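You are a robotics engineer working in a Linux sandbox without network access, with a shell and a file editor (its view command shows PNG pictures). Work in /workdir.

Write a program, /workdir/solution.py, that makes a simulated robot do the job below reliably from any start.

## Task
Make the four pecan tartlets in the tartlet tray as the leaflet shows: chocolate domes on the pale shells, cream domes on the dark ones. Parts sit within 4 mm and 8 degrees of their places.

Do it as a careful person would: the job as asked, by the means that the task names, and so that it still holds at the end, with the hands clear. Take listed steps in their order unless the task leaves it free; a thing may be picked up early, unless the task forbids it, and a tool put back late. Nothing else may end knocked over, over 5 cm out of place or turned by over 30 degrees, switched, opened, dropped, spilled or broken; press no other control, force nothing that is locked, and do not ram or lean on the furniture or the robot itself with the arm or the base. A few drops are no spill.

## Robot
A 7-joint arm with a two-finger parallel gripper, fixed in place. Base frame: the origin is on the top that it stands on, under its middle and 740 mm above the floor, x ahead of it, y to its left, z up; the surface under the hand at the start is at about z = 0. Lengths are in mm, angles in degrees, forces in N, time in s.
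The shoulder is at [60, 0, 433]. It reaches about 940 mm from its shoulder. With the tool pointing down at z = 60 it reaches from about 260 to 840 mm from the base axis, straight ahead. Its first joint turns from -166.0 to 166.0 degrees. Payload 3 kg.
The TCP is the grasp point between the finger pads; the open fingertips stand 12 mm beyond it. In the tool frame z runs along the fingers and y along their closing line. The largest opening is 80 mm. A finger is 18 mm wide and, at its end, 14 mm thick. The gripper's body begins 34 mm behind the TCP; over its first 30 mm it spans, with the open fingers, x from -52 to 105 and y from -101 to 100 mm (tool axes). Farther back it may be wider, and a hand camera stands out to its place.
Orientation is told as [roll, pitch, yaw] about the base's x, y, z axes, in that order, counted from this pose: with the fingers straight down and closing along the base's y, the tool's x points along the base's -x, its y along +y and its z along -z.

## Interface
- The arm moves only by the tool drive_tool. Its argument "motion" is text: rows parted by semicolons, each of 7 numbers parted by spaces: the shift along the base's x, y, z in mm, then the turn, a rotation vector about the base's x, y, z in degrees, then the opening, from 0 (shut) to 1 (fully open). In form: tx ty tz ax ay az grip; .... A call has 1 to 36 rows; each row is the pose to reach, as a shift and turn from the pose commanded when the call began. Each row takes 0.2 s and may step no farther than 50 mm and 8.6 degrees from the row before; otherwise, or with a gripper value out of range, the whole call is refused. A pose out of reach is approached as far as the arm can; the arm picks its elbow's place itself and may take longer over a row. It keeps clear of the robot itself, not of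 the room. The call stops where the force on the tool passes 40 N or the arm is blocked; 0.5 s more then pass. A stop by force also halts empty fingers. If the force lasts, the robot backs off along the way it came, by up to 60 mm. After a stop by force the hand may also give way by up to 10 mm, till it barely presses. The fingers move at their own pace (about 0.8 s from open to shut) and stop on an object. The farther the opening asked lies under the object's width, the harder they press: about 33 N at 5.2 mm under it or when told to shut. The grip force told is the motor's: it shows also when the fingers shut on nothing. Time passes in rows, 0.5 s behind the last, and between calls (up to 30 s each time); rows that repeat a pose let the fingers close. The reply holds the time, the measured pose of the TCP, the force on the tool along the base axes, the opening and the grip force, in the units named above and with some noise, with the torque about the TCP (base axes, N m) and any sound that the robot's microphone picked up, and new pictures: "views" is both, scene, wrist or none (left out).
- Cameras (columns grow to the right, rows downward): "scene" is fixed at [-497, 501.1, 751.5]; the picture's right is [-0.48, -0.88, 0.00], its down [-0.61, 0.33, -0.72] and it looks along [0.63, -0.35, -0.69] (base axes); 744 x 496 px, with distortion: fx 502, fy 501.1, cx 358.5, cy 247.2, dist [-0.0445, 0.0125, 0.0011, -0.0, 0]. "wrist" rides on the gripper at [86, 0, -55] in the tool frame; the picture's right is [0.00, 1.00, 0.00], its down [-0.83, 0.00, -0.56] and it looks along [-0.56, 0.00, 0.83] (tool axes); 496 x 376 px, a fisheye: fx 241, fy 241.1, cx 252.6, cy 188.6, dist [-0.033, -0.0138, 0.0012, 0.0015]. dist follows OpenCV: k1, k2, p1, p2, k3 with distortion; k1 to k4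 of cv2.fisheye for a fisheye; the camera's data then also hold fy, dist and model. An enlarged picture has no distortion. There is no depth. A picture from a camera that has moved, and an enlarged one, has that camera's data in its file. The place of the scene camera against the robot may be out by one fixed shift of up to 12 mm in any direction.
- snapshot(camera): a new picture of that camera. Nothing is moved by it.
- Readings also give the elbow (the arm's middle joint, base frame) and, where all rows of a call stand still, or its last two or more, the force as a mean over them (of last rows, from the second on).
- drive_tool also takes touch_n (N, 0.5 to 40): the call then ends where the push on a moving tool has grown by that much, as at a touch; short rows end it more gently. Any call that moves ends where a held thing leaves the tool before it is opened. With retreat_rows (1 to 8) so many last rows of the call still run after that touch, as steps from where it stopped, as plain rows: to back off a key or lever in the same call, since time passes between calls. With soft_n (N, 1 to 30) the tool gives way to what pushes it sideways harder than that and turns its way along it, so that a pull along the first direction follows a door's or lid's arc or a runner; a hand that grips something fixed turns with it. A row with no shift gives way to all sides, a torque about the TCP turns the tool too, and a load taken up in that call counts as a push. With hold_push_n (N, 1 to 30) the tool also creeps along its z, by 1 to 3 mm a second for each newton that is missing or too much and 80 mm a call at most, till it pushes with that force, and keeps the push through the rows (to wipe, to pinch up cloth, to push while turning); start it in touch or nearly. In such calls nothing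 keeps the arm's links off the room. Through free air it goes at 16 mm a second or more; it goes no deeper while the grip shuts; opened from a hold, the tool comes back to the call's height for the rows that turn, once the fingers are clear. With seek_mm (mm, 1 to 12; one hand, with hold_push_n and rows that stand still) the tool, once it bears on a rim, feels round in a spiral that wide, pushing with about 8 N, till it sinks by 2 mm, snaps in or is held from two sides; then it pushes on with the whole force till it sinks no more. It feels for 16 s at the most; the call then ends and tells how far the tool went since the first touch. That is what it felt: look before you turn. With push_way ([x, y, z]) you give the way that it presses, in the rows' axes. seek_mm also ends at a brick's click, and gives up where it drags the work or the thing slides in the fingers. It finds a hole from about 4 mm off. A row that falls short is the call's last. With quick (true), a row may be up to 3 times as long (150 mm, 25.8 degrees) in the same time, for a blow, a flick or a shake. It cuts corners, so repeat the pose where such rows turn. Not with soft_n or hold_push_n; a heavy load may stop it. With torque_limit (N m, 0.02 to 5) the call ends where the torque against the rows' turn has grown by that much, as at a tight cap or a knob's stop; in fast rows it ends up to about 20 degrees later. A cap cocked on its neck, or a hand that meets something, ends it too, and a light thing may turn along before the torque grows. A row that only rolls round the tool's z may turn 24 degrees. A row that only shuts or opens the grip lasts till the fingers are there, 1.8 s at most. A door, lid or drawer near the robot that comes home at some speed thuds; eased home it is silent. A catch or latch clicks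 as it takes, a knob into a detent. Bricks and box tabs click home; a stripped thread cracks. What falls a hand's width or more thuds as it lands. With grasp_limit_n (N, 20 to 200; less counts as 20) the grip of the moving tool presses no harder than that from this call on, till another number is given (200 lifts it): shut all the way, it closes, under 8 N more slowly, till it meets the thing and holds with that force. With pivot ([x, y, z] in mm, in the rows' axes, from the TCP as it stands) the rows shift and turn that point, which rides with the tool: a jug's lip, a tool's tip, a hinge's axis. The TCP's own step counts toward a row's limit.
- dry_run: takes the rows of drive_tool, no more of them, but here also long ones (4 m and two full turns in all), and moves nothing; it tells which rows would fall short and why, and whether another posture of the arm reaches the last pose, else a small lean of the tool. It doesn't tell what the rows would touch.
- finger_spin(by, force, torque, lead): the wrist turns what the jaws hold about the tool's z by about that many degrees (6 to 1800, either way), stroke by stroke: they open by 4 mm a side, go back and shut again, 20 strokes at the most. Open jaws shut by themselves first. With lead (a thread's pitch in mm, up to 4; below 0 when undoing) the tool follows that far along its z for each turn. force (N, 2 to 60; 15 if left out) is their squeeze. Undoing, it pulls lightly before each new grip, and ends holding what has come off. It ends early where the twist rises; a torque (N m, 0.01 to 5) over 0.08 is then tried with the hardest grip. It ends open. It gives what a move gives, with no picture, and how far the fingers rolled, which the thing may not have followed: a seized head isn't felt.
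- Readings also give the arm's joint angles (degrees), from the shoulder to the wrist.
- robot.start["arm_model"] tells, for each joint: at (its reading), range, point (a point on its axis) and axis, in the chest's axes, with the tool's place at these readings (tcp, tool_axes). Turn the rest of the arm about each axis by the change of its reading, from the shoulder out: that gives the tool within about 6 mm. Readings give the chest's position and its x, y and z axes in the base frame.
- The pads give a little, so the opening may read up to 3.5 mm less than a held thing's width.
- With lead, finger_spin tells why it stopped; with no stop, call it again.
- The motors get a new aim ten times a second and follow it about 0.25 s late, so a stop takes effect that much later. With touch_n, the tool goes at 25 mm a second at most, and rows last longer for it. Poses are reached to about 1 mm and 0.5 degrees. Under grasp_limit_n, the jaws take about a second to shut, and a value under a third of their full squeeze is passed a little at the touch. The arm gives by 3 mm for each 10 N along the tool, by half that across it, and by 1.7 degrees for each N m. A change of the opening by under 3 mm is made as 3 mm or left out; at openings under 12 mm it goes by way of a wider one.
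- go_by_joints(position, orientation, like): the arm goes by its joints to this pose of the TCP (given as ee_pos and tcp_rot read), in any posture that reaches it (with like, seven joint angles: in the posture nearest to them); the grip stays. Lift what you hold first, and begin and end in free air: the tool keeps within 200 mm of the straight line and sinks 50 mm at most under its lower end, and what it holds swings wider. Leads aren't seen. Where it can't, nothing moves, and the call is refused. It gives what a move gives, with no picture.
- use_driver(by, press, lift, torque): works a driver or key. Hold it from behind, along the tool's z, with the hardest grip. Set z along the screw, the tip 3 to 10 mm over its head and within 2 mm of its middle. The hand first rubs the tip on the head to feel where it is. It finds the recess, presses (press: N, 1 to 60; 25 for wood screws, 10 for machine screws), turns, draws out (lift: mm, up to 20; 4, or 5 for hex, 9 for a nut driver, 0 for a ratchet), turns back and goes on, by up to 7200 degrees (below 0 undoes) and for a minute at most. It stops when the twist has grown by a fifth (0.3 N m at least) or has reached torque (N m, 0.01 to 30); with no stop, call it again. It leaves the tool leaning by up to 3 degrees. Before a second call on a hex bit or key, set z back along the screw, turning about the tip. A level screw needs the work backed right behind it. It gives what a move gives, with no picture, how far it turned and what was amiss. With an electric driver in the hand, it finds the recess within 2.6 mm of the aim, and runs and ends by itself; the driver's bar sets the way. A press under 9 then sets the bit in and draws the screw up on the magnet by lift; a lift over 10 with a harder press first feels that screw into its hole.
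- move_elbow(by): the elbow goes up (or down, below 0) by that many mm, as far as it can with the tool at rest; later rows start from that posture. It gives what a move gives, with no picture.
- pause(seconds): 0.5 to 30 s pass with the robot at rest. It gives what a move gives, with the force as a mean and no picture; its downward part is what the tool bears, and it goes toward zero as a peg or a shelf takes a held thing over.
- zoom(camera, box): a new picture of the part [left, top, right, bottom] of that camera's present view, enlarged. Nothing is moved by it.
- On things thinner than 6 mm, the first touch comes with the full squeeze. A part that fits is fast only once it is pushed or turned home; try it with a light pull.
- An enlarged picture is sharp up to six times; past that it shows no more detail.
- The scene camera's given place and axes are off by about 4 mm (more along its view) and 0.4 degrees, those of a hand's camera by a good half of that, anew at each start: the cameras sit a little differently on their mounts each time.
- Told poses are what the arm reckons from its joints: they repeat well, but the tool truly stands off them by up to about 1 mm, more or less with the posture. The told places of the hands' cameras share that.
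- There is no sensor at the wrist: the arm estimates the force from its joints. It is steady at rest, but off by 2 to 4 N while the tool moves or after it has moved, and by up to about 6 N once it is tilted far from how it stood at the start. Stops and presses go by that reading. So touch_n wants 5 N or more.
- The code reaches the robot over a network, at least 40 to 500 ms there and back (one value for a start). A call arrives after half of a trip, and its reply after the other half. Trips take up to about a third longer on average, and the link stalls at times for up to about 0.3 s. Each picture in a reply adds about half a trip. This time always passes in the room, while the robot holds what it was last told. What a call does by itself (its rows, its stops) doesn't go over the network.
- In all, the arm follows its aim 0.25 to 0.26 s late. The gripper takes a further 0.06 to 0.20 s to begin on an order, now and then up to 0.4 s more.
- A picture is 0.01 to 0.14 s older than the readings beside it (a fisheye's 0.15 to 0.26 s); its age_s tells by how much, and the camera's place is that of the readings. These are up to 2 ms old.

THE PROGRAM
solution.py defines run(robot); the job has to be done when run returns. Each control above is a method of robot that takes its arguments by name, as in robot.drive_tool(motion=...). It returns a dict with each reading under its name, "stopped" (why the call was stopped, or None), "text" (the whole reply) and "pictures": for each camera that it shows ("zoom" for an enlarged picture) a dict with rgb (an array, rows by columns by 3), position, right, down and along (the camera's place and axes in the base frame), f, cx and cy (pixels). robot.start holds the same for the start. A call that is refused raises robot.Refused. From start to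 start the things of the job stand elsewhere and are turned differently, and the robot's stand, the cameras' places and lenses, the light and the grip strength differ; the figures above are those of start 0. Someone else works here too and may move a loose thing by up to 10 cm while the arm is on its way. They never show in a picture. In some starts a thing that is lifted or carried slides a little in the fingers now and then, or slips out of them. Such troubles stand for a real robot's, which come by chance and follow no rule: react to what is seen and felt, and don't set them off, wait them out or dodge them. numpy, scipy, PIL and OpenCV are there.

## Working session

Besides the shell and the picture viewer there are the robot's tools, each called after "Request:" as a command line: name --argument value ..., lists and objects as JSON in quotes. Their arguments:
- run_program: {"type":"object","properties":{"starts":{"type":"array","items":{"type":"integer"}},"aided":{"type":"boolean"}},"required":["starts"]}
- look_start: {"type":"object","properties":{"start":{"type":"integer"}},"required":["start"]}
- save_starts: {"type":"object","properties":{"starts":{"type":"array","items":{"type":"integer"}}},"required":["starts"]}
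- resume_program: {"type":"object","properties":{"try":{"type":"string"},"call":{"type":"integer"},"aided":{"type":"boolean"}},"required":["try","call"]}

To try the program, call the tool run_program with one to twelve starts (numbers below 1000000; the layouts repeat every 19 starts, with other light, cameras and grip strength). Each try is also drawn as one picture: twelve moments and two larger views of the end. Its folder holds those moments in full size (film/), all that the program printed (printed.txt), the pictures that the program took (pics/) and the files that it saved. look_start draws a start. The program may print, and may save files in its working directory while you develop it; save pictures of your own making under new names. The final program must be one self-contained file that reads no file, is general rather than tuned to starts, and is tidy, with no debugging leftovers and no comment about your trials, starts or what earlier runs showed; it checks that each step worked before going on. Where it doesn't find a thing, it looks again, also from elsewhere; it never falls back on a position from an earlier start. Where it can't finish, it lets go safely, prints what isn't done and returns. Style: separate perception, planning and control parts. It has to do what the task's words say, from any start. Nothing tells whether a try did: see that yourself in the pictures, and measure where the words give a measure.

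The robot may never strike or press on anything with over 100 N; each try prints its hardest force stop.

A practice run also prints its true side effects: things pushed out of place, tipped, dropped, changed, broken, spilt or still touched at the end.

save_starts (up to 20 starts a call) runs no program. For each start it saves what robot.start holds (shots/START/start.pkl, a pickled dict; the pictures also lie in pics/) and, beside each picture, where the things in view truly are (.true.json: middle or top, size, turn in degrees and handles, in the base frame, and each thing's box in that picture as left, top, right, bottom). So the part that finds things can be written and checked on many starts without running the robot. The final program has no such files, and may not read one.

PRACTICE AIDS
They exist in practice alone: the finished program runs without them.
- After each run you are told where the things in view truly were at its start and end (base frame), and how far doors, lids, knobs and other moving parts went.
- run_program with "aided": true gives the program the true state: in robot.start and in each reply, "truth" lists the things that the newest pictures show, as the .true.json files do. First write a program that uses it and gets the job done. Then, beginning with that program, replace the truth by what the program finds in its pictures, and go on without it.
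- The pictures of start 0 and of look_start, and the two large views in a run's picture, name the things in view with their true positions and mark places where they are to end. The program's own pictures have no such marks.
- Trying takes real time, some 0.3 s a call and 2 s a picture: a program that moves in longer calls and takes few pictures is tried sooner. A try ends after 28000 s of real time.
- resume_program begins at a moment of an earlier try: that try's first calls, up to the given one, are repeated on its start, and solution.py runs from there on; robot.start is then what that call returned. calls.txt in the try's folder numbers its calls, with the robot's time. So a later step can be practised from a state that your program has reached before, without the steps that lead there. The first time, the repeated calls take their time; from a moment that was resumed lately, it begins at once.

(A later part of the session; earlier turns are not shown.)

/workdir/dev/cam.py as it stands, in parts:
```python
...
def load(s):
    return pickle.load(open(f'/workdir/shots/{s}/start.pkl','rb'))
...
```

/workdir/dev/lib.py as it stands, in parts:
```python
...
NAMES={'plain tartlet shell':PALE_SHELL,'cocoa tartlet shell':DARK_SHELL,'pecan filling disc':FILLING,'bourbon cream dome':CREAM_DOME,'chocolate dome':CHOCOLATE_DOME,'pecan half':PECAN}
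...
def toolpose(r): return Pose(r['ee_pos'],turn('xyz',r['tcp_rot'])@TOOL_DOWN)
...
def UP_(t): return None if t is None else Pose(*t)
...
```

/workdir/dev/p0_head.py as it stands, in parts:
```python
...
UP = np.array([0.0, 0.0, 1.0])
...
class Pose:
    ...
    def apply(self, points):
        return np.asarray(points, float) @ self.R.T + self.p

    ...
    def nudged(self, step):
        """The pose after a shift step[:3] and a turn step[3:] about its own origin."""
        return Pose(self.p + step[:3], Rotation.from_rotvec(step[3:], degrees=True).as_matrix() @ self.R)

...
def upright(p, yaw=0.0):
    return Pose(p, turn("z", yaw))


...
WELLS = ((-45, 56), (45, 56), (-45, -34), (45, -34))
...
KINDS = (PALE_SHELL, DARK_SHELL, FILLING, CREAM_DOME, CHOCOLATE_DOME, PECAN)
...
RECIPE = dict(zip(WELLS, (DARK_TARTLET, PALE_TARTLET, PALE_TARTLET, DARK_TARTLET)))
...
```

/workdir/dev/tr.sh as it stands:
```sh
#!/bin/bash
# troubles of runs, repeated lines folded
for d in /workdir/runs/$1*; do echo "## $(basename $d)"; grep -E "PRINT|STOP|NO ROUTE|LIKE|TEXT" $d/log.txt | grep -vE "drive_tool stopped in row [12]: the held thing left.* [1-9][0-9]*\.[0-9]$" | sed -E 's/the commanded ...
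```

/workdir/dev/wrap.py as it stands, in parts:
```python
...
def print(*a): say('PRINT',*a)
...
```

Request:
run_program --starts '[21,22,23,24,25,26,27,28]' --aided true

```text
start 21: the program ran to its end; ended at 1048 s after 638 calls; force stops 0; side effects: none; picture: runs/041_start21/film.png
truly, at the start (base frame, mm): tartlet tray middle [313.0, 131.0, 8.0], turned -97.0 degrees; plain tartlet shell middle [66.0, 544.0, 10.0], turned 4.0 degrees; pecan filling disc middle [536.0, 348.0, 8.0], turned 168.0 degrees; chocolate dome middle [398.0, -109.0, 9.0], turned 109.0 degrees; pecan half middle [215.0, -58.0, 19.0], turned -86.0 degrees; cocoa tartlet shell middle [50.0, 327.0, 10.0], turned -41.0 degrees; pecan filling disc middle [180.0, 661.0, 8.0], turned -155.0 degrees; bourbon cream dome middle [337.0, -21.0, 15.0], turned 21.0 degrees; pecan half middle [215.0, -133.0, 19.0], turned -94.0 degrees; cocoa tartlet shell middle [213.0, 288.0, 16.0], turned 0.0 degrees; pecan filling disc middle [424.0, 603.0, 8.0], turned 33.0 degrees; bourbon cream dome middle [180.0, -382.0, 9.0], turned -52.0 degrees; pecan half middle [215.0, -207.0, 19.0], turned -86.0 degrees; plain tartlet shell middle [322.0, 424.0, 16.0], turned 124.0 degrees; pecan filling disc middle [223.0, 382.0, 14.0], turned -89.0 degrees; chocolate dome middle [328.0, -289.0, 15.0], turned 133.0 degrees
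truly, at the end (base frame, mm): tartlet tray middle [313.0, 131.0, 8.0], turned -97.0 degrees; plain tartlet shell middle [364.0, 79.0, 17.0], turned 4.0 degrees; pecan filling disc middle [286.0, 180.0, 19.0], turned 170.0 degrees; chocolate dome middle [285.0, 179.0, 35.0], turned -98.0 degrees; pecan half middle [273.0, 89.0, 49.0], turned -97.0 degrees; cocoa tartlet shell middle [374.0, 169.0, 17.0], turned -59.0 degrees; pecan filling disc middle [374.0, 168.0, 19.0], turned -137.0 degrees; bourbon cream dome middle [274.0, 90.0, 35.0], turned 35.0 degrees; pecan half middle [284.0, 180.0, 49.0], turned -97.0 degrees; cocoa tartlet shell middle [273.0, 91.0, 17.0], turned -18.0 degrees; pecan filling disc middle [363.0, 80.0, 19.0], turned 133.0 degrees; bourbon cream dome middle [374.0, 168.0, 35.0], turned 149.0 degrees; pecan half middle [374.0, 168.0, 49.0], turned -97.0 degrees; plain tartlet shell middle [285.0, 180.0, 17.0], turned 123.0 degrees; pecan filling disc middle [273.0, 90.0, 19.0], turned 109.0 degrees; chocolate dome middle [361.0, 80.0, 35.0], turned 126.0 degrees
TRUE 0.2 1.0 0.3 0.9 | 0.8 0.5 1.3 0.9 | 0.8 2.2 0.8 0.5 | 0.8y0 0.5y0 0.8y0 1.7y0
calls 638 real 463 cpu 45 layers [4, 4, 4, 4] troubles 1

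start 22: the program ran to its end; ended at 1015 s after 664 calls; force stops 0; side effects: none; picture: runs/041_start22/film.png
truly, at the start (base frame, mm): tartlet tray middle [233.0, 141.0, 8.0], turned -95.0 degrees; plain tartlet shell middle [122.0, 634.0, 10.0], turned 52.0 degrees; pecan filling disc middle [365.0, 546.0, 12.0], turned 34.0 degrees; chocolate dome middle [331.0, -128.0, 14.0], turned 166.0 degrees; pecan half middle [185.0, -59.0, 19.0], turned -85.0 degrees; cocoa tartlet shell middle [11.0, 300.0, 10.0], turned -58.0 degrees; pecan filling disc middle [6.0, 407.0, 8.0], turned -153.0 degrees; bourbon cream dome middle [319.0, -31.0, 15.0], turned 97.0 degrees; pecan half middle [186.0, -134.0, 19.0], turned -93.0 degrees; cocoa tartlet shell middle [312.0, 308.0, 16.0], turned 151.0 degrees; pecan filling disc middle [416.0, 316.0, 8.0], turned -167.0 degrees; bourbon cream dome middle [302.0, -319.0, 15.0], turned -51.0 degrees; pecan half middle [187.0, -208.0, 19.0], turned -85.0 degrees; plain tartlet shell middle [270.0, 544.0, 16.0], turned 96.0 degrees; pecan filling disc middle [346.0, 458.0, 14.0], turned 146.0 degrees; chocolate dome middle [195.0, -353.0, 14.0], turned -40.0 degrees
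truly, at the end (base frame, mm): tartlet tray middle [233.0, 141.0, 8.0], turned -95.0 degrees; plain tartlet shell middle [284.0, 91.0, 17.0], turned 142.0 degrees; pecan filling disc middle [293.0, 181.0, 19.0], turned 42.0 degrees; chocolate dome middle [202.0, 189.0, 35.0], turned 126.0 degrees; pecan half middle [195.0, 99.0, 49.0], turned -95.0 degrees; cocoa tartlet shell middle [293.0, 181.0, 17.0], turned -82.0 degrees; pecan filling disc middle [284.0, 91.0, 19.0], turned -95.0 degrees; bourbon cream dome middle [196.0, 99.0, 35.0], turned 94.0 degrees; pecan half middle [203.0, 188.0, 49.0], turned -95.0 degrees; cocoa tartlet shell middle [194.0, 99.0, 17.0], turned -138.0 degrees; pecan filling disc middle [195.0, 98.0, 19.0], turned -19.0 degrees; bourbon cream dome middle [294.0, 181.0, 35.0], turned 144.0 degrees; pecan half middle [286.0, 92.0, 49.0], turned -95.0 degrees; plain tartlet shell middle [203.0, 188.0, 17.0], turned -172.0 degrees; pecan filling disc middle [204.0, 188.0, 19.0], turned 101.0 degrees; chocolate dome middle [284.0, 93.0, 35.0], turned -167.0 degrees
TRUE 0.3 0.9 0.8 1.2 | 0.3 0.9 1.2 1.2 | 1.3 1.9 1.1 0.8 | - 1.3y0 0.8y0 0.2y0
calls 664 real 464 cpu 49 layers [4, 4, 4, 4] troubles 1

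start 23: the program ran to its end; ended at 964 s after 626 calls; force stops 0; side effects: none; picture: runs/041_start23/film.png
truly, at the start (base frame, mm): tartlet tray middle [367.0, -36.0, 8.0], turned 45.0 degrees; plain tartlet shell middle [734.0, 104.0, 10.0], turned 41.0 degrees; pecan filling disc middle [331.0, 282.0, 8.0], turned -178.0 degrees; chocolate dome middle [208.0, -413.0, 9.0], turned 143.0 degrees; pecan half middle [192.0, -107.0, 19.0], turned -132.0 degrees; cocoa tartlet shell middle [589.0, 16.0, 10.0], turned -117.0 degrees; pecan filling disc middle [642.0, 344.0, 14.0], turned -96.0 degrees; bourbon cream dome middle [169.0, -333.0, 14.0], turned 130.0 degrees; pecan half middle [139.0, -159.0, 19.0], turned -140.0 degrees; cocoa tartlet shell middle [237.0, 91.0, 10.0], turned 142.0 degrees; pecan filling disc middle [456.0, 277.0, 8.0], turned -46.0 degrees; bourbon cream dome middle [10.0, -393.0, 9.0], turned 157.0 degrees; plain tartlet shell middle [733.0, 281.0, 14.0], turned 137.0 degrees; pecan filling disc middle [595.0, 243.0, 14.0], turned -12.0 degrees; chocolate dome middle [242.0, -270.0, 13.0], turned 33.0 degrees; leaflet middle [456.0, -291.0, 133.0], turned -136.0 degrees
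truly, at the end (base frame, mm): tartlet tray middle [367.0, -36.0, 8.0], turned 45.0 degrees; plain tartlet shell middle [358.0, -91.0, 17.0], turned 126.0 degrees; pecan filling disc middle [296.0, -28.0, 19.0], turned -118.0 degrees; chocolate dome middle [359.0, 35.0, 35.0], turned -120.0 degrees; pecan half middle [295.0, -27.0, 49.0], turned -135.0 degrees; cocoa tartlet shell middle [423.0, -29.0, 17.0], turned -99.0 degrees; pecan filling disc middle [424.0, -29.0, 19.0], turned -37.0 degrees; bourbon cream dome middle [297.0, -28.0, 35.0], turned -14.0 degrees; pecan half middle [358.0, -91.0, 49.0], turned -135.0 degrees; cocoa tartlet shell middle [296.0, -27.0, 17.0], turned 119.0 degrees; pecan filling disc middle [359.0, -92.0, 19.0], turned -51.0 degrees; bourbon cream dome middle [424.0, -30.0, 35.0], turned -129.0 degrees; pecan half middle [361.0, 37.0, 49.0], turned 45.0 degrees; plain tartlet shell middle [360.0, 35.0, 17.0], turned -98.0 degrees; pecan filling disc middle [361.0, 36.0, 19.0], turned 55.0 degrees; chocolate dome middle [357.0, -90.0, 35.0], turned 42.0 degrees
TRUE 1.3 0.9 1.5 0.8 | 0.5 1.9 0.3 1.4 | 1.4 0.5 2.9 2.1 | 1.4y0 2.4y0 1.5y0 19.1y0
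calls 626 real 447 cpu 47 layers [4, 4, 4, 4] troubles 0

start 24: the program ran to its end; ended at 795 s after 641 calls; force stops 0; side effects: none; picture: runs/041_start24/film.png
truly, at the start (base frame, mm): tartlet tray middle [239.0, 131.0, 8.0], turned -88.0 degrees; plain tartlet shell middle [465.0, 597.0, 10.0], turned -45.0 degrees; chocolate dome middle [231.0, -413.0, 9.0], turned -59.0 degrees; pecan half middle [215.0, -58.0, 19.0], turned -86.0 degrees; cocoa tartlet shell middle [272.0, 314.0, 16.0], turned -108.0 degrees; pecan filling disc middle [240.0, 495.0, 14.0], turned -136.0 degrees; bourbon cream dome middle [322.0, -73.0, 15.0], turned -36.0 degrees; pecan half middle [215.0, -133.0, 19.0], turned -94.0 degrees; cocoa tartlet shell middle [43.0, 471.0, 10.0], turned -49.0 degrees; bourbon cream dome middle [348.0, -144.0, 15.0], turned 85.0 degrees; pecan half middle [215.0, -207.0, 19.0], turned -86.0 degrees; plain tartlet shell middle [259.0, 414.0, 16.0], turned -95.0 degrees; chocolate dome middle [462.0, -216.0, 9.0], turned -76.0 degrees; pecan half middle [215.0, -282.0, 19.0], turned -94.0 degrees; leaflet middle [510.0, 263.0, 133.0], turned -76.0 degrees; garnish board middle [260.0, -170.0, 7.0], turned -90.0 degrees
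truly, at the end (base frame, mm): tartlet tray middle [239.0, 131.0, 8.0], turned -88.0 degrees; plain tartlet shell middle [295.0, 89.0, 17.0], turned -40.0 degrees; pecan filling disc middle [295.0, 89.0, 19.0], turned -137.0 degrees; chocolate dome middle [295.0, 88.0, 35.0], turned -166.0 degrees; pecan half middle [202.0, 175.0, 49.0], turned -89.0 degrees; cocoa tartlet shell middle [206.0, 85.0, 17.0], turned -51.0 degrees; pecan filling disc middle [206.0, 86.0, 19.0], turned -17.0 degrees; bourbon cream dome middle [205.0, 85.0, 35.0], turned -36.0 degrees; pecan half middle [204.0, 85.0, 49.0], turned -88.0 degrees; cocoa tartlet shell middle [293.0, 178.0, 17.0], turned 28.0 degrees; pecan filling disc middle [294.0, 177.0, 19.0], turned 91.0 degrees; bourbon cream dome middle [294.0, 177.0, 35.0], turned 71.0 degrees; pecan half middle [293.0, 178.0, 49.0], turned 92.0 degrees; plain tartlet shell middle [203.0, 175.0, 17.0], turned -160.0 degrees; pecan filling disc middle [204.0, 175.0, 19.0], turned -167.0 degrees; chocolate dome middle [204.0, 175.0, 35.0], turned 102.0 degrees
TRUE 0.4 1.8 0.5 0.6 | 1.1 1.8 0.6 1.3 | 1.1 1.5 0.6 1.6 | 0.4y0 18.0y1 1.5y1 2.6y0
calls 641 real 410 cpu 47 layers [4, 4, 4, 4] troubles 1

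start 25: the program ran to its end; ended at 1169 s after 696 calls; force stops 0; side effects: none; picture: runs/041_start25/film.png
truly, at the start (base frame, mm): tartlet tray middle [272.0, 222.0, 8.0], turned -89.0 degrees; plain tartlet shell middle [160.0, 606.0, 15.0], turned -132.0 degrees; pecan filling disc middle [282.0, 582.0, 14.0], turned 60.0 degrees; chocolate dome middle [335.0, -98.0, 13.0], turned -44.0 degrees; pecan half middle [189.0, 2.0, 19.0], turned -87.0 degrees; cocoa tartlet shell middle [218.0, 391.0, 16.0], turned -81.0 degrees; pecan filling disc middle [146.0, 500.0, 11.0], turned 91.0 degrees; bourbon cream dome middle [262.0, -191.0, 15.0], turned -88.0 degrees; pecan half middle [188.0, -73.0, 19.0], turned -95.0 degrees; cocoa tartlet shell middle [406.0, 629.0, 10.0], turned -104.0 degrees; pecan filling disc middle [347.0, 487.0, 14.0], turned -95.0 degrees; pecan half middle [187.0, -147.0, 19.0], turned -87.0 degrees; plain tartlet shell middle [101.0, 288.0, 10.0], turned -94.0 degrees; pecan filling disc middle [393.0, 721.0, 8.0], turned 41.0 degrees; chocolate dome middle [238.0, -267.0, 15.0], turned -180.0 degrees; pecan half middle [185.0, -222.0, 19.0], turned -95.0 degrees
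truly, at the end (base frame, mm): tartlet tray middle [259.0, 169.0, 8.0], turned -87.0 degrees; plain tartlet shell middle [317.0, 126.0, 17.0], turned -106.0 degrees; pecan filling disc middle [318.0, 125.0, 19.0], turned -164.0 degrees; chocolate dome middle [223.0, 211.0, 35.0], turned 22.0 degrees; pecan half middle [222.0, 211.0, 49.0], turned -86.0 degrees; cocoa tartlet shell middle [312.0, 217.0, 17.0], turned -2.0 degrees; pecan filling disc middle [228.0, 121.0, 19.0], turned 113.0 degrees; bourbon cream dome middle [229.0, 121.0, 35.0], turned -91.0 degrees; pecan half middle [229.0, 122.0, 49.0], turned -87.0 degrees; cocoa tartlet shell middle [227.0, 121.0, 17.0], turned -84.0 degrees; pecan filling disc middle [223.0, 212.0, 19.0], turned 35.0 degrees; bourbon cream dome middle [313.0, 216.0, 35.0], turned -136.0 degrees; pecan half middle [313.0, 216.0, 49.0], turned 93.0 degrees; plain tartlet shell middle [223.0, 211.0, 17.0], turned -106.0 degrees; pecan filling disc middle [313.0, 217.0, 19.0], turned 169.0 degrees; chocolate dome middle [316.0, 128.0, 35.0], turned -159.0 degrees
TRUE 0.6 1.0 1.2 1.3 | 0.5 2.1 0.3 1.4 | 1.0 1.6 1.2 2.0 | 1.0y0 18.0y0 1.3y1 1.6y0
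calls 696 real 513 cpu 53 layers [4, 4, 4, 4] troubles 2

start 26: the program ran to its end; ended at 1002 s after 727 calls; force stops 0; side effects: none; picture: runs/041_start26/film.png
truly, at the start (base frame, mm): tartlet tray middle [274.0, 28.0, 8.0], turned -87.0 degrees; plain tartlet shell middle [447.0, 536.0, 10.0], turned -165.0 degrees; pecan filling disc middle [133.0, 517.0, 11.0], turned 113.0 degrees; pecan half middle [204.0, -153.0, 19.0], turned -88.0 degrees; cocoa tartlet shell middle [101.0, 290.0, 14.0], turned 89.0 degrees; pecan filling disc middle [385.0, 253.0, 8.0], turned 106.0 degrees; bourbon cream dome middle [522.0, -326.0, 9.0], turned -162.0 degrees; pecan half middle [202.0, -228.0, 19.0], turned -96.0 degrees; cocoa tartlet shell middle [255.0, 314.0, 16.0], turned -176.0 degrees; pecan filling disc middle [363.0, 418.0, 8.0], turned 98.0 degrees; bourbon cream dome middle [433.0, -243.0, 9.0], turned -21.0 degrees; pecan half middle [199.0, -302.0, 19.0], turned -88.0 degrees; plain tartlet shell middle [191.0, 189.0, 16.0], turned 66.0 degrees; pecan filling disc middle [226.0, 461.0, 14.0], turned 132.0 degrees; chocolate dome middle [352.0, -330.0, 13.0], turned -130.0 degrees; pecan half middle [197.0, -377.0, 19.0], turned -96.0 degrees
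truly, at the end (base frame, mm): tartlet tray middle [274.0, 28.0, 8.0], turned -87.0 degrees; plain tartlet shell middle [333.0, -13.0, 17.0], turned -19.0 degrees; pecan filling disc middle [332.0, -14.0, 19.0], turned -155.0 degrees; chocolate dome middle [333.0, -13.0, 35.0], turned 12.0 degrees; pecan half middle [237.0, 72.0, 49.0], turned -86.0 degrees; cocoa tartlet shell middle [243.0, -19.0, 17.0], turned 47.0 degrees; pecan filling disc middle [238.0, 71.0, 19.0], turned -55.0 degrees; bourbon cream dome middle [328.0, 76.0, 35.0], turned 20.0 degrees; pecan half middle [242.0, -19.0, 49.0], turned -87.0 degrees; cocoa tartlet shell middle [327.0, 76.0, 17.0], turned -97.0 degrees; pecan filling disc middle [244.0, -19.0, 19.0], turned -90.0 degrees; bourbon cream dome middle [244.0, -19.0, 35.0], turned -159.0 degrees; pecan half middle [327.0, 76.0, 49.0], turned 94.0 degrees; plain tartlet shell middle [237.0, 72.0, 17.0], turned 64.0 degrees; pecan filling disc middle [327.0, 76.0, 19.0], turned -144.0 degrees; chocolate dome middle [236.0, 71.0, 35.0], turned 67.0 degrees
TRUE 0.6 1.2 1.1 0.7 | 0.6 0.3 0.3 1.6 | 0.5 1.2 1.7 1.6 | 0.6y1 - 1.1y1 0.5y0
calls 727 real 479 cpu 57 layers [4, 4, 4, 4] troubles 5

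start 27: the program ran to its end; ended at 814 s after 638 calls; force stops 0; side effects: none; picture: runs/041_start27/film.png
truly, at the start (base frame, mm): tartlet tray middle [270.0, 144.0, 8.0], turned -87.0 degrees; pecan filling disc middle [355.0, 559.0, 12.0], turned 74.0 degrees; chocolate dome middle [247.0, -377.0, 9.0], turned 102.0 degrees; pecan half middle [191.0, -50.0, 19.0], turned -83.0 degrees; cocoa tartlet shell middle [296.0, 425.0, 16.0], turned -22.0 degrees; bourbon cream dome middle [292.0, -42.0, 15.0], turned 113.0 degrees; pecan half middle [195.0, -125.0, 19.0], turned -91.0 degrees; cocoa tartlet shell middle [204.0, 317.0, 16.0], turned 179.0 degrees; pecan filling disc middle [454.0, 645.0, 8.0], turned 86.0 degrees; bourbon cream dome middle [345.0, -216.0, 14.0], turned -73.0 degrees; pecan half middle [198.0, -200.0, 19.0], turned -83.0 degrees; plain tartlet shell middle [265.0, 537.0, 16.0], turned 81.0 degrees; pecan filling disc middle [403.0, 300.0, 8.0], turned 22.0 degrees; chocolate dome middle [398.0, -100.0, 9.0], turned 118.0 degrees; pecan half middle [202.0, -274.0, 19.0], turned -91.0 degrees; leaflet middle [553.0, 118.0, 133.0], turned -91.0 degrees
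truly, at the end (base frame, mm): tartlet tray middle [270.0, 144.0, 8.0], turned -87.0 degrees; plain tartlet shell middle [327.0, 101.0, 17.0], turned 135.0 degrees; pecan filling disc middle [325.0, 191.0, 19.0], turned 64.0 degrees; chocolate dome middle [327.0, 101.0, 35.0], turned -140.0 degrees; pecan half middle [235.0, 187.0, 49.0], turned -87.0 degrees; cocoa tartlet shell middle [324.0, 191.0, 17.0], turned -28.0 degrees; pecan filling disc middle [238.0, 97.0, 19.0], turned 140.0 degrees; bourbon cream dome middle [238.0, 97.0, 35.0], turned 131.0 degrees; pecan half middle [238.0, 97.0, 49.0], turned -88.0 degrees; cocoa tartlet shell middle [237.0, 97.0, 17.0], turned -156.0 degrees; pecan filling disc middle [328.0, 101.0, 19.0], turned 150.0 degrees; bourbon cream dome middle [325.0, 192.0, 35.0], turned -64.0 degrees; pecan half middle [324.0, 190.0, 49.0], turned 92.0 degrees; plain tartlet shell middle [234.0, 187.0, 17.0], turned -164.0 degrees; pecan filling disc middle [234.0, 187.0, 19.0], turned -168.0 degrees; chocolate dome middle [234.0, 187.0, 35.0], turned -138.0 degrees
TRUE 1.0 1.6 0.3 1.4 | 1.7 1.0 0.3 0.5 | 1.4 1.6 0.3 0.5 | 1.9y1 17.0y1 1.3y0 0.5y1
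calls 638 real 412 cpu 47 layers [4, 4, 4, 4] troubles 0

start 28: the program ran to its end; ended at 965 s after 601 calls; force stops 0; side effects: none; picture: runs/041_start28/film.png
truly, at the start (base frame, mm): tartlet tray middle [245.0, 176.0, 8.0], turned -90.0 degrees; plain tartlet shell middle [34.0, 534.0, 10.0], turned 112.0 degrees; pecan filling disc middle [105.0, 693.0, 8.0], turned 16.0 degrees; chocolate dome middle [366.0, -86.0, 13.0], turned 6.0 degrees; pecan half middle [215.0, -8.0, 19.0], turned -86.0 degrees; cocoa tartlet shell middle [134.0, 425.0, 10.0], turned -1.0 degrees; pecan filling disc middle [372.0, 564.0, 11.0], turned 24.0 degrees; bourbon cream dome middle [276.0, 12.0, 15.0], turned 153.0 degrees; pecan half middle [215.0, -83.0, 19.0], turned -94.0 degrees; cocoa tartlet shell middle [228.0, 433.0, 16.0], turned -86.0 degrees; pecan filling disc middle [258.0, 331.0, 14.0], turned -24.0 degrees; bourbon cream dome middle [344.0, -239.0, 15.0], turned 176.0 degrees; pecan half middle [215.0, -157.0, 19.0], turned -86.0 degrees; plain tartlet shell middle [402.0, 342.0, 10.0], turned 175.0 degrees; pecan filling disc middle [380.0, 418.0, 8.0], turned 80.0 degrees; chocolate dome middle [267.0, -389.0, 9.0], turned 4.0 degrees
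truly, at the end (base frame, mm): tartlet tray middle [245.0, 176.0, 8.0], turned -90.0 degrees; plain tartlet shell middle [300.0, 130.0, 17.0], turned -116.0 degrees; pecan filling disc middle [301.0, 220.0, 19.0], turned -24.0 degrees; chocolate dome middle [211.0, 221.0, 35.0], turned -134.0 degrees; pecan half middle [209.0, 129.0, 49.0], turned -90.0 degrees; cocoa tartlet shell middle [302.0, 220.0, 17.0], turned -51.0 degrees; pecan filling disc middle [301.0, 130.0, 19.0], turned -105.0 degrees; bourbon cream dome middle [210.0, 130.0, 35.0], turned 173.0 degrees; pecan half middle [211.0, 220.0, 49.0], turned -90.0 degrees; cocoa tartlet shell middle [210.0, 130.0, 17.0], turned -174.0 degrees; pecan filling disc middle [211.0, 130.0, 19.0], turned 167.0 degrees; bourbon cream dome middle [301.0, 220.0, 35.0], turned -18.0 degrees; pecan half middle [301.0, 130.0, 49.0], turned 90.0 degrees; plain tartlet shell middle [211.0, 219.0, 17.0], turned 55.0 degrees; pecan filling disc middle [211.0, 220.0, 19.0], turned -87.0 degrees; chocolate dome middle [301.0, 131.0, 35.0], turned -104.0 degrees
TRUE 1.4 1.4 2.0 1.4 | 1.0 1.0 1.0 1.0 | 1.0 0.0 0.0 1.4 | 19.0y0 1.0y0 1.0y0 2.8y0
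calls 601 real 447 cpu 47 layers [4, 4, 4, 4] troubles 0
```

```bash
cd /workdir; dev/tr.sh 041 130 12; grep -h "^\[[0-9]*\] inspect" runs/041_start23/log.txt | cut -c1-190
```

```text
## 041_start21
[543] STOP go_by_joints the held thing left the tool; [290.6, -125.0, 54.4] [0.6, -1.2, 0.6] 0.1
[543] LIKE [ -20.   29.    2.  157.  -62.   11. -163.] [-49.0, 30.7, 6.1, 158.4, -55.0, 7.8, -143.5]
[547] PRINT a pecan half slipped out of the fingers
## 041_start22
[208] PRINT a filling disc is not where it was seen
## 041_start23

## 041_start24
[117] PRINT a dark shell is not where it was seen
## 041_start25
[64] PRINT the tray is not where it was
[318] STOP go_by_joints the held thing left the tool; [346.7, 342.5, 59.7] [-1.6, -2.7, 0.8] 0.1
[318] LIKE [  44.   33.    1.  151.   -0.   -5. -115.] [48.6, 35.3, 0.1, 141.6, -7.1, 1.2, -95.4]
[322] PRINT a filling disc slipped out of the fingers
[492] LIKE [  39.   31.    1.  159.   -0.   -9. -173.] [40.6, 31.2, -4.5, 158.4, -17.7, -9.1, -158.8]
## 041_start26
[92] PRINT a dark shell slipped out of the fingers
[140] PRINT a dark shell is not where it was seen
[390] PRINT a chocolate dome sits 3.3 mm and 13 degrees off its place
[510] PRINT a chocolate dome slipped out of the fingers
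[542] PRINT the tray is not where it was
## 041_start27

## 041_start28
[437] LIKE [  22.   32.    0.  158.    0.  -10. -117.] [24.9, 32.3, -9.5, 156.4, -30.1, -9.8, -91.5]
[71] inspect 1 sup 0.96/0.96 at [297.1 -26.4   8.5] tilt 1.4 d 1.1/1.4 err [1.3 0.7 1. ] T 0  off [1.5 0.4 1. ]  dark shell (-45, 56) 
[112] inspect 1 sup 0.97/0.97 at [359.2 -90.2  10.2] tilt 0.8 d 2.9/0.8 err [ 1.1 -0.1  2.7] T 0  off [1.1 1.4 2.7]  pale shell (-45, -34) 
[153] inspect 1 sup 1.00/1.00 at [360.3  35.8   8.6] tilt 1.1 d 1.6/1.1 err [0.2 0.9 1.1] T 0  off [0.  0.4 1.1]  pale shell (45, 56) 
[192] inspect 1 sup 1.00/1.00 at [423.  -28.6   8.6] tilt 0.6 d 1.3/0.6 err [-0.1  0.5  1.1] T 0  off [-0.3  0.3  1.1]  dark shell (45, -34) 
[224] inspect 1 sup 1.00/1.00 at [297.1 -26.6  13.1] tilt 0.9 d 3.0/0.9 err [1.1 1.5 1.6] T 0  off [1.3 0.1 1.6]  filling disc (-45, 56) 
[255] inspect 1 sup 1.00/1.00 at [359.7 -91.1  12.7] tilt 1.0 d 1.6/1.0 err [0.5 1.  1.2] T 0  off [0.6 0.5 1.2]  filling disc (-45, -34) 
[287] inspect 1 sup 1.00/1.00 at [361.1  36.8  13.1] tilt 1.3 d 2.3/1.3 err [0.3 0.9 1.6] T 0  off [1.5 0.4 1.6]  filling disc (45, 56) 
[325] inspect 1 sup 1.00/1.00 at [423.8 -28.   13.5] tilt 0.2 d 2.5/0.2 err [-0.2  1.   2. ] T 0  off [0.5 0.2 2. ]  filling disc (45, -34) 
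[367] inspect 1 sup 1.00/1.00 at [297.8 -26.7  27. ] tilt 0.3 d 2.6/0.3 err [0.8 1.4 1. ] T 0  off [ 1.7 -0.4  1. ]  cream dome (-45, 56) 
[397] inspect 1 sup 1.00/1.00 at [357.7 -90.3  29.2] tilt 1.9 d 3.6/1.9 err [ 0.5 -0.1  3.2] T 0  off [-0.1  2.5  3.2]  chocolate dome (-45, -34) 
[433] inspect 1 sup 1.00/1.00 at [359.7  36.   29. ] tilt 1.0 d 3.3/1.0 err [0.5 0.9 3. ] T 0  off [-0.2  1.   3. ]  chocolate dome (45, 56) 
[467] inspect 1 sup 1.00/1.00 at [424.2 -28.9  27.5] tilt 0.4 d 1.5/0.4 err [1.2 0.1 1.5] T 0  off [ 0.3 -0.5  1.5]  cream dome (45, -34) 
[502] inspect 1 sup 0.98/0.98 at [295.8 -26.1  44.2] tilt 1.4 d 1.6/1.5 err [0.8 1.1 0.2] T 0 dyaw -0.7 off [0.6 1.5 0.2] yaw -0.1 pecan half (-45, 56) 
[537] inspect 1 sup 0.99/0.99 at [359.1 -90.8  45.3] tilt 2.3 d 1.4/2.3 err [1.3 0.1 1.3] T 0 dyaw -0.4 off [0.4 0.7 1.3] yaw 0.3 pecan half (-45, -34) 
[574] inspect 1 sup 0.99/0.99 at [361.8  37.3  45.4] tilt 0.3 d 2.3/0.6 err [0.8 0.3 1.4] T 0 dyaw -0.2 off [2.3 0.5 1.4] yaw 0.4 pecan half (45, 56) 
[608] inspect 1 sup 1.00/1.00 at [424.9 -28.6  45.1] tilt 0.6 d 1.8/0.6 off [ 0.8 -0.6  1.1] yaw 0.2 pecan half (45, -34) 
[612] inspect 1 sup 0.98/0.98 at [296.  -26.1  44.2] tilt 1.3 d 1.5/1.3 err [0.9 1.  0.2] T 0 dyaw -0.9 off [0.6 1.6 0.2] yaw -0.3 pecan half (-45, 56) 
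[616] inspect 1 sup 0.99/0.99 at [362.   37.2  45.2] tilt 0.2 d 2.4/0.6 err [1.  0.2 1.2] T 0 dyaw -0.0 off [2.2 0.5 1.2] yaw 0.6 pecan half (45, 56) 
[620] inspect 1 sup 0.98/0.98 at [358.7 -90.8  45.7] tilt 0.9 d 2.2/0.9 err [0.7 0.2 1.7] T 0 dyaw -0.5 off [0.5 1.3 1.7] yaw 0.1 pecan half (-45, -34) 
[624] inspect 1 sup 1.00/1.00 at [424.8 -28.8  45.2] tilt 0.6 d 1.7/0.6 off [ 0.8 -0.6  1.2] yaw 0.1 pecan half (45, -34) 
```

View /workdir/runs/041_start23/film.png

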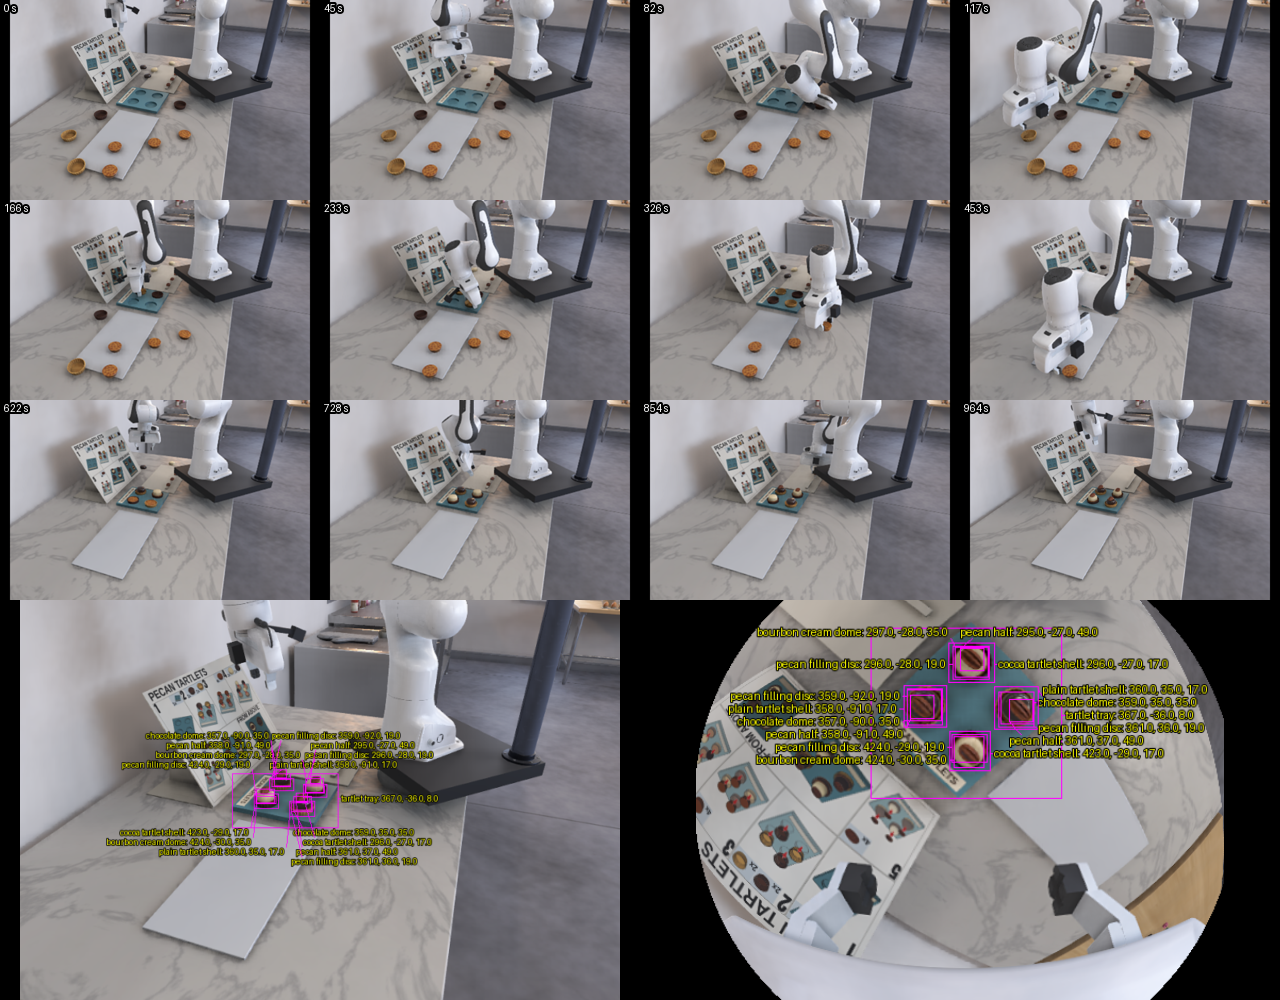

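```bash
cd /workdir; cat dev/t_moved.py | head -20; awk -F'[][]' '($2>=80 && $2<=150) || ($2>=370 && $2<=420) || ($2>=495 && $2<=560)' runs/041_start26/log.txt | cut -c1-170
```

```text
from lib import *
for d in sorted(sum((glob.glob('/workdir/runs/'+a+'*') for a in sys.argv[1:]),[])):
    if not os.path.exists(d+'/log.pkl'): continue
    R=Run(d);seen=[];out=[]
    V=[e for e in R.V.values() if e['truth']]
    for i,e in enumerate(V):
        for t in e['truth']:
            c=np.array(t['centre'])
            if not any(n==t['name'] and np.linalg.norm(c-p)<12 for n,p in seen):
                near=min([(np.linalg.norm(c-p),tuple(p.tolist())) for n,p in seen if n==t['name']],default=None)
                seen.append((t['name'],c))
                if i>6 and near and (t['name']=='tartlet tray' or (near[0]<115 and c[2]<21 and not e['load'] and e['tray'] and not World.on_tray(R.world(e['n']),c))):
                    out.append('[%d] %s %s<-%s tool %s'%(e['n'],t['name'],c.tolist(),near[1],np.int32(e['tool'][0]).tolist()))
    print(os.path.basename(d),*out[:4],sep='\n   ')
[90] GRIP True 56.2>56.2/0.4 55.5>55.9/1.7
[92] watch_load 1 sup 0.11/0.11 at [254.8 314.2  41.2] tilt 0.7 d 0.2/0.7 F0.0
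[92] PRINT a dark shell slipped out of the fingers
[101] locate 1 sup 0.91/0.91 at [101.8 290.4   5.9] tilt 8.3 d 3.3/8.3 err [-0.6  0.1  1.3] T 12  
[101] == grasps dark shell [102. 290.   6.] 313 [ 53  30  19 147   2  36  25] lean 42 w 57 cost 4.8
[104] locate 2 sup 0.97/0.96 at [102.3 290.7   6.6] tilt 10.4 d 0.9/2.1 err [-0.4  0.4  1.9] T 12  
[106] locate 3 sup 0.94/0.95 at [102.4 290.6   6.6] tilt 11.2 d 0.2/0.8 err [-0.4  0.3  1.9] T 12  
[117] GRIP True 56.4>56.4/1.1 54.8>55.6/3.0
[119] watch_load 1 sup 0.90/0.90 at [102.6 290.2  44.8] tilt 11.5 d 0.8/0.5 err [-1.2 -0.2  1.1] T 13  F3.2
[119] seatings [242.8 -18.3   7.5] 66 [  3  29  -4 156   0  38  -5] cost 0.8
[123] watch_load 1 sup 0.92/0.92 at [242.2 -17.6  41.6] tilt 0.6 d 0.3/0.2 err [0.2 0.5 1.1] T 2  F2.5
[124] tray sup 1.00 share 0.38 [273.9  28.8   0.5] -86.3
[132] tray sup 1.00 share 0.79 [273.8  28.7   0.2] -86.4
[133] inspect 1 sup 0.97/0.97 at [243.1 -18.2   8.3] tilt 1.6 d 1.0/1.6 err [0.3 0.8 0.8] T 0  off [-0.2  0.7  0.8]  dark shell (45, -34) 
[137] locate 1 sup 0.95/0.95 at [256.9 316.7   7.3] tilt 1.9 d 4.3/1.9 err [-0.3  0.5  0.8] T 0  
[137] == grasps dark shell [257. 317.   6.] 775 [ 33  33   9 150 -46  -3 -52] lean 8 w 57 cost 2.4
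[140] locate 2 sup 0.49/0.05 at [256.6 317.9   8.4] tilt 6.4 d 2.7/6.4 
[140] PRINT a dark shell is not where it was seen
[147] locate 1 sup 0.95/0.95 at [224.9 392.9   6.7] tilt 1.0 d 3.8/1.0 err [-0.1  0.7  0.2] T 0  
[147] == grasps dark shell [225. 393.   6.] 610 [ 48  34  10 146 -20  -4 -45] lean 8 w 57 cost 2.4
[150] locate 2 sup 0.96/0.99 at [224.8 392.    6.7] tilt 0.5 d 1.1/0.5 err [-0.2  0.1  0.2] T 0  
[370] watch_load 1 sup 0.76/0.76 at [ 350.9 -328.9   45. ] tilt 11.4 d 0.4/0.6 err [ 0.7  1.1 -0.1] T 11  F2.4
[370] seatings [237.1  71.5  26. ] 23 [   6   32   -2  156 -127    1  -66] cost 1.2
[376] watch_load 1 sup 0.97/0.97 at [237.7  71.2  44.9] tilt 1.1 d 0.4/1.8 err [-0.1 -0.8 -0.1] T 0  F2.6
[377] tray sup 0.93 share 0.16 [274.3  28.1   0.6] -86.6
[385] tray sup 1.00 share 0.64 [273.7  28.6  -0.1] -86.4
[386] inspect 1 sup 1.00/1.00 at [239.6  70.8  28. ] tilt 0.8 d 2.6/0.8 err [ 0.7 -0.2  2. ] T 0  off [0.8 2.8 2. ]  chocolate dome (-45, -34) 
[389] tray sup 0.99 share 0.56 [273.8  28.8   0.3] -86.3
[390] inspect 2 sup 0.93/0.85 at [240.8  71.4  29.3] tilt 12.5 d 4.4/12.5 err [ 0.1 -0.4  3.1] T 0  off [1.1 2.1 3.1]  chocolate dome (-45, -34) 
[390] PRINT a chocolate dome sits 3.3 mm and 13 degrees off its place
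[394] locate 1 sup 1.00/1.00 at [240.9  71.5  28.8] tilt 12.0 d 0.5/0.7 err [ 0.2 -0.3  2.6] T 0  
[394] == grasps chocolate dome [241.  71.  29.] 234 [-16  30  21 162 -41  25  29] lean 42 w 42 cost 5.1
[399] locate 2 sup 0.85/0.70 at [240.9  71.9  29.7] tilt 12.1 d 1.0/0.5 err [0.2 0.2 3.5] T 0  
[401] locate 3 sup 0.80/0.70 at [240.9  72.   29.8] tilt 12.0 d 0.2/0.4 err [0.2 0.4 3.6] T 0  
[407] GRIP True 41.0>41.6/2.4
[409] watch_load 1 sup 0.90/0.90 at [239.2  71.7  45. ] tilt 8.2 d 3.6/18.5 err [0.3 0.1 0.9] T 0  F3.2
[409] seatings [237.   71.5  26. ] 71 [ -9  28  18 163 -41  25  33] cost 1.0
[412] watch_load 1 sup 0.94/0.94 at [236.1  72.1  45.5] tilt 6.5 d 1.1/0.5 err [0.1 0.1 0.4] T 4  F2.9
[413] tray sup 1.00 share 0.44 [273.6  29.   -0.2] -86.3
[497] locate 1 sup 1.00/1.00 at [ 117.6 -479.7    1.1] tilt 0.9 d 2.0/0.9 err [0.8 1.4 1.1] T 0  
[497] == grasps chocolate dome [ 118. -480.    0.] 781 [ -88   37    4  129    0   20 -160] lean 8 w 42 cost 2.0
[500] locate 2 sup 0.98/0.97 at [ 117.5 -479.3   -0.8] tilt 4.7 d 0.9/4.7 err [ 0.6  0.9 -0.9] T 0  
[502] locate 3 sup 0.98/0.97 at [ 117.5 -479.4   -0.8] tilt 4.7 d 0.1/0.3 err [ 0.6  0.9 -0.8] T 0  
[508] GRIP True 41.0>41.6/2.3
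[510] watch_load 1 sup 0.22/0.22 at [ 117.7 -479.2   43.2] tilt 4.7 d 0.1/0.1 F0.0
[510] PRINT a chocolate dome slipped out of the fingers
[519] locate 1 sup 1.00/1.00 at [ 136.1 -487.9    1.1] tilt 1.8 d 2.0/1.8 err [1.4 0.1 1.1] T 0  
[519] == grasps chocolate dome [ 136. -488.    0.] 797 [-86  39   1 135 -20  -2   9] lean 8 w 42 cost 2.0
[522] locate 2 sup 0.93/0.86 at [ 136.6 -488.     0.3] tilt 2.9 d 0.6/2.9 err [1.3 0.3 0.3] T 0  
[524] locate 3 sup 0.90/0.84 at [ 136.7 -488.     0.2] tilt 3.0 d 0.3/3.0 err [1.5 0.4 0.2] T 0  
[530] GRIP True 41.0>41.6/2.3
[532] watch_load 1 sup 0.88/0.88 at [ 136.2 -487.8   41.1] tilt 0.7 d 0.6/0.7 err [0.2 0.1 0.1] T 0  F2.5
[532] seatings [332.8 -12.8  26. ] 173 [ -21   31    0  157  -71    0 -102] cost 1.0
[536] watch_load 1 sup 0.93/0.93 at [333.1 -12.9  44.7] tilt 0.6 d 0.4/1.2 err [-0.8  0.   0.7] T 0  F2.5
[537] tray sup 0.33 share 0.07 [274.1  28.5  -0.2] -86.5
[542] PRINT the tray is not where it was
[543] watch_load 1 sup 0.93/0.93 at [391.8  28.8 273.6] tilt 33.0 d 0.1/0.3 err [-0.3  0.8  0.2] T 33  F2.9
[543] seatings [332.2 -13.   26. ] 172 [ -18   30   -1  157  -70    0 -117] cost 1.0
[547] watch_load 1 sup 0.96/0.96 at [332.6 -13.4  44.9] tilt 0.6 d 0.3/0.3 err [-0.3 -0.4  0.9] T 0  F2.5
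[548] tray sup 0.90 share 0.11 [272.7  28.3   0.1] -86.3
[557] tray sup 1.00 share 0.48 [274.   28.5   0.1] -86.4
[558] inspect 1 sup 1.00/1.00 at [332.2 -13.1  26.8] tilt 2.8 d 1.0/2.8 err [-0.4  0.2  0.8] T 0  off [-0.1 -0.2  0.8]  chocolate dome (45, 56) 
```

```bash
cd /workdir/dev; cat > t_err.py <<'EOF'
from lib import *
A=[];B=[];C=[]
for d in sorted(sum([glob.glob('/workdir/runs/%s*/log.pkl'%a) for a in sys.argv[1:]],[])):
    log=pickle.load(open(d,'rb'));TT=[e['truth'] for e in log if e['t']=='view' and e['truth']][::-1]
    if not TT: continue
    t=next(t for T in TT for t in T if t['name']=='tartlet tray');F=upright([*t['centre'][:2],0],t['yaw'])
    for w in WELLS:
        prev=None
        for L in range(4):
            k=RECIPE[w][L];c=F.apply([*w,k.seat+k.shape.height/2])
            t=next((t for T in TT[:6] for t in T if NAMES.get(t['name']) is k and np.linalg.norm(t['centre']-c)<8),None)
            if t is None: break
            e=(t['centre']-c)[:2];A.append((k.name,np.linalg.norm(e),0 if prev is None else np.linalg.norm(e-prev),*(e@F.R[:2,:2]),d.split('/')[-2],w));prev=e
for k in KINDS:
    x=np.array([a[1:5] for a in A if a[0]==k.name],float)
    print('%-15s n %d tray rms %.2f max %.1f | parent rms %.2f max %.1f | mean'%(k.name,len(x),np.sqrt((x[:,0]**2).mean()),x[:,0].max(),np.sqrt((x[:,1]**2).mean()),x[:,1].max()),x[:,2:].mean(0).round(2).tolist())
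for a in sorted(A,key=lambda a:-max(a[1:3]))[:10]: print(a[0],'%.1f %.1f'%a[1:3],*a[5:])
EOF
python t_err.py 029 031 041
```

```text
pale shell      n 44 tray rms 1.11 max 2.0 | parent rms 0.00 max 0.0 | mean [0.27, -0.19]
dark shell      n 44 tray rms 1.12 max 2.0 | parent rms 0.00 max 0.0 | mean [0.23, -0.1]
filling disc    n 88 tray rms 1.17 max 2.8 | parent rms 1.04 max 2.2 | mean [0.21, 0.1]
cream dome      n 42 tray rms 1.39 max 3.4 | parent rms 1.23 max 3.2 | mean [0.3, 0.17]
chocolate dome  n 43 tray rms 1.52 max 3.3 | parent rms 1.71 max 4.1 | mean [0.15, -0.04]
pecan half      n 65 tray rms 1.30 max 2.8 | parent rms 1.49 max 4.0 | mean [0.43, -0.17]
chocolate dome 2.8 4.1 029_start11 (-45, -34)
pecan half 0.7 4.0 031_start16 (-45, -34)
chocolate dome 1.6 3.6 041_start25 (45, 56)
cream dome 3.4 3.2 031_start20 (45, -34)
chocolate dome 3.3 2.0 031_start16 (-45, -34)
pecan half 0.4 3.0 031_start20 (45, -34)
cream dome 3.0 2.2 029_start18 (-45, 56)
chocolate dome 2.9 2.8 041_start23 (-45, -34)
chocolate dome 1.7 2.8 029_start14 (-45, -34)
cream dome 2.1 2.8 031_start17 (-45, 56)
```

```bash
cd /workdir/dev; cat > t_err2.py <<'EOF'
from lib import *
rows=[]
for d in sorted(sum([glob.glob('/workdir/runs/%s*/log.pkl'%a) for a in sys.argv[1:]],[])):
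    log=pickle.load(open(d,'rb'));C={e['n']:e for e in log if e['t']=='call'};V={e['n']:e for e in log if e['t']=='view'};Fs=[e for e in log if e['t']=='fit']
    for n,v in V.items():
        if 'check_tray' in v['stack'] and 'bring' in v['stack'] and v['load'] and all(C.get(n+i,{}).get('k')=='drive_tool' for i in(1,2,3)):
            f=[f for f in Fs if f['who']=='watch_load' and f['views'][-1]==n-1]
            g=[f for f in Fs if f['who']=='inspect' and f['views'][-1]>n][:1]
            if not g or not g[0]['truth'] or C[n+2]['r']['stopped']: continue
            k={k.name:k for k in KINDS}[v['load'][0]];load=UP_(v['load'][1]);mid=load.apply(k.shape.height/2*UP)
            P=[toolpose(C[n+i]['r']) for i in(1,2,3)]
            # commanded end
            def end(i,p0):
                x=np.array(C[n+i]['kw']['motion'].split(';')[-1].split(),float);return p0.nudged(x[:6])
            goal=end(2,P[0]);true=np.array(g[0]['truth']['centre'])
            le=(UP_(f[0]['pose']).apply(k.shape.height/2*UP)-f[0]['truth']['centre'])[:2] if f and f[0]['truth'] else np.full(2,np.nan)
            tv=V[g[0]['views'][-1]];T=UP_(tv['tray']);w=min(WELLS,key=lambda w:np.linalg.norm(T.apply([*w,0])[:2]-true[:2]));seat=T.apply([*w,0])
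            ins=UP_(g[0]['pose']).apply(k.shape.height/2*UP)
            rows.append((k.name,d.split('/')[-2],n,(goal.apply(mid)-seat)[:2],(P[1].apply(mid)-goal.apply(mid))[:2],(P[2].apply(mid)-P[1].apply(mid))[:2],-le,(true-P[1].apply(mid))[:2],(true-seat)[:2],(ins-true)[:2],P[1].R,P[1].apply(mid)[2]-goal.apply(mid)[2]))
rms=lambda x:np.sqrt(np.nanmean(np.sum(np.array(x)**2,axis=1)))
print('aim(tray est) servo letgo loadfit true-told total inspecterr')
for k in KINDS:
    r=[x for x in rows if x[0]==k.name];print('%-15s'%k.name,len(r),*['%.2f'%rms([x[i] for x in r]) for i in range(3,10)],'true-told in tool',np.mean([np.r_[x[7],0]@x[10] for x in r],axis=0).round(2).tolist(),np.std([np.r_[x[7],0]@x[10] for x in r],axis=0).round(2).tolist(),'dz %.2f %.2f'%(np.mean([x[11] for x in r]),np.std([x[11] for x in r])))
for x in sorted(rows,key=lambda x:-np.linalg.norm(x[8]))[:14]: print(*x[:10])
EOF
python t_err2.py 029 031 041
```

```text
aim(tray est) servo letgo loadfit true-told total inspecterr
pale shell      44 0.49 0.51 0.20 1.09 0.94 1.13 1.05 true-told in tool [-0.41, -0.23, 0.06] [0.63, 0.49, 0.14] dz 0.20 0.29
dark shell      44 0.61 0.46 0.12 0.97 0.91 1.21 1.16 true-told in tool [-0.23, -0.22, 0.07] [0.66, 0.51, 0.18] dz 0.14 0.30
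filling disc    88 0.90 0.56 0.17 1.36 1.27 1.06 1.16 true-told in tool [0.58, -0.11, -0.07] [0.75, 0.81, 0.19] dz 0.28 0.35
cream dome      42 0.69 0.55 0.13 1.03 1.21 1.26 1.23 true-told in tool [0.65, -0.01, -0.04] [0.68, 0.75, 0.15] dz 0.13 0.30
chocolate dome  47 0.61 0.52 0.12 1.23 1.41 1.55 1.08 true-told in tool [0.54, -0.22, 0.04] [1.04, 0.68, 0.31] dz 0.24 0.32
pecan half      66 0.74 0.60 0.13 1.12 1.06 1.17 1.13 true-told in tool [0.2, -0.28, 0.09] [0.71, 0.6, 0.36] dz 0.16 0.38
pecan half 031_start17 539 [ 1.3 -0.3] [-0.8  0.1] [0. 0.] [ 2.7 -0.9] [ 3.4 -0.6] [ 3.9 -0.7] [0.  1.2]
chocolate dome 031_start16 396 [0.3 0.2] [0.2 0.1] [0. 0.] [-2.3 -1.6] [-3.6 -1.8] [-3.1 -1.6] [0.3 1.1]
chocolate dome 029_start11 495 [-0.3  0. ] [-0.9 -0.2] [0. 0.] [-1.7 -0.3] [-2.1  0.5] [-3.2  0.4] [0.4 0.1]
chocolate dome 029_start11 402 [0.3 0.6] [-0.2 -0.4] [0. 0.] [-0.9 -1. ] [-1.6  2.6] [-1.4  2.8] [-0.   0.7]
chocolate dome 031_start16 432 [ 0.5 -0.8] [ 0.4 -0.4] [ 0.1 -0.1] [1.7 1.1] [2.1 0.6] [ 3.  -0.6] [-0.2  1.4]
cream dome 031_start20 345 [0.4 0.3] [ 0.4 -0.4] [0. 0.] [-1.  -2.1] [-0.8 -3. ] [ 0. -3.] [0.7 1. ]
chocolate dome 041_start23 388 [ 0.  -0.1] [-0.2 -0.4] [ 0.  -0.1] [-1.7  0.6] [-2.1  2.3] [-2.3  1.9] [ 0.5 -0.1]
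cream dome 029_start18 462 [-1.   0.6] [-1.2  0. ] [0.4 0.5] [-0.2 -0.5] [-0.6 -0.5] [-2.9  0.1] [1.1 2. ]
chocolate dome 041_start22 449 [0.  0.3] [ 0.3 -0.3] [0. 0.] [-2.7  2.4] [-2.  2.] [-1.7  2. ] [ 0.8 -0.4]
dark shell 029_start18 180 [-1.1  0.3] [-0.2  0.6] [0.  0.1] [ 0.3 -1.7] [-1.1 -1.6] [-2.5 -0.8] [1.6 1.8]
pecan half 041_start28 474 [-0.5 -3.2] [-0.3 -0.8] [0.1 0. ] [nan nan] [-1.   2.3] [-1.7 -1.7] [0.1 0.9]
cream dome 029_start18 360 [-0.1  1.1] [ 0.5 -0.3] [-0.1 -0.1] [ 0.7 -1.9] [ 0.1 -3. ] [ 0.5 -2.3] [1.1 2.3]
chocolate dome 029_start11 440 [ 0.4 -0.7] [-0.3 -0.1] [-0.2 -0.2] [ 1.  -0.4] [ 0.3 -1.4] [ 0.4 -2.3] [0.1 0.7]
pale shell 041_start23 103 [-0.8  0.6] [-0.2  0.1] [-0.1  0. ] [-0.4 -0. ] [-0.3  1.2] [-1.3  1.9] [ 1.1 -0.1]
```

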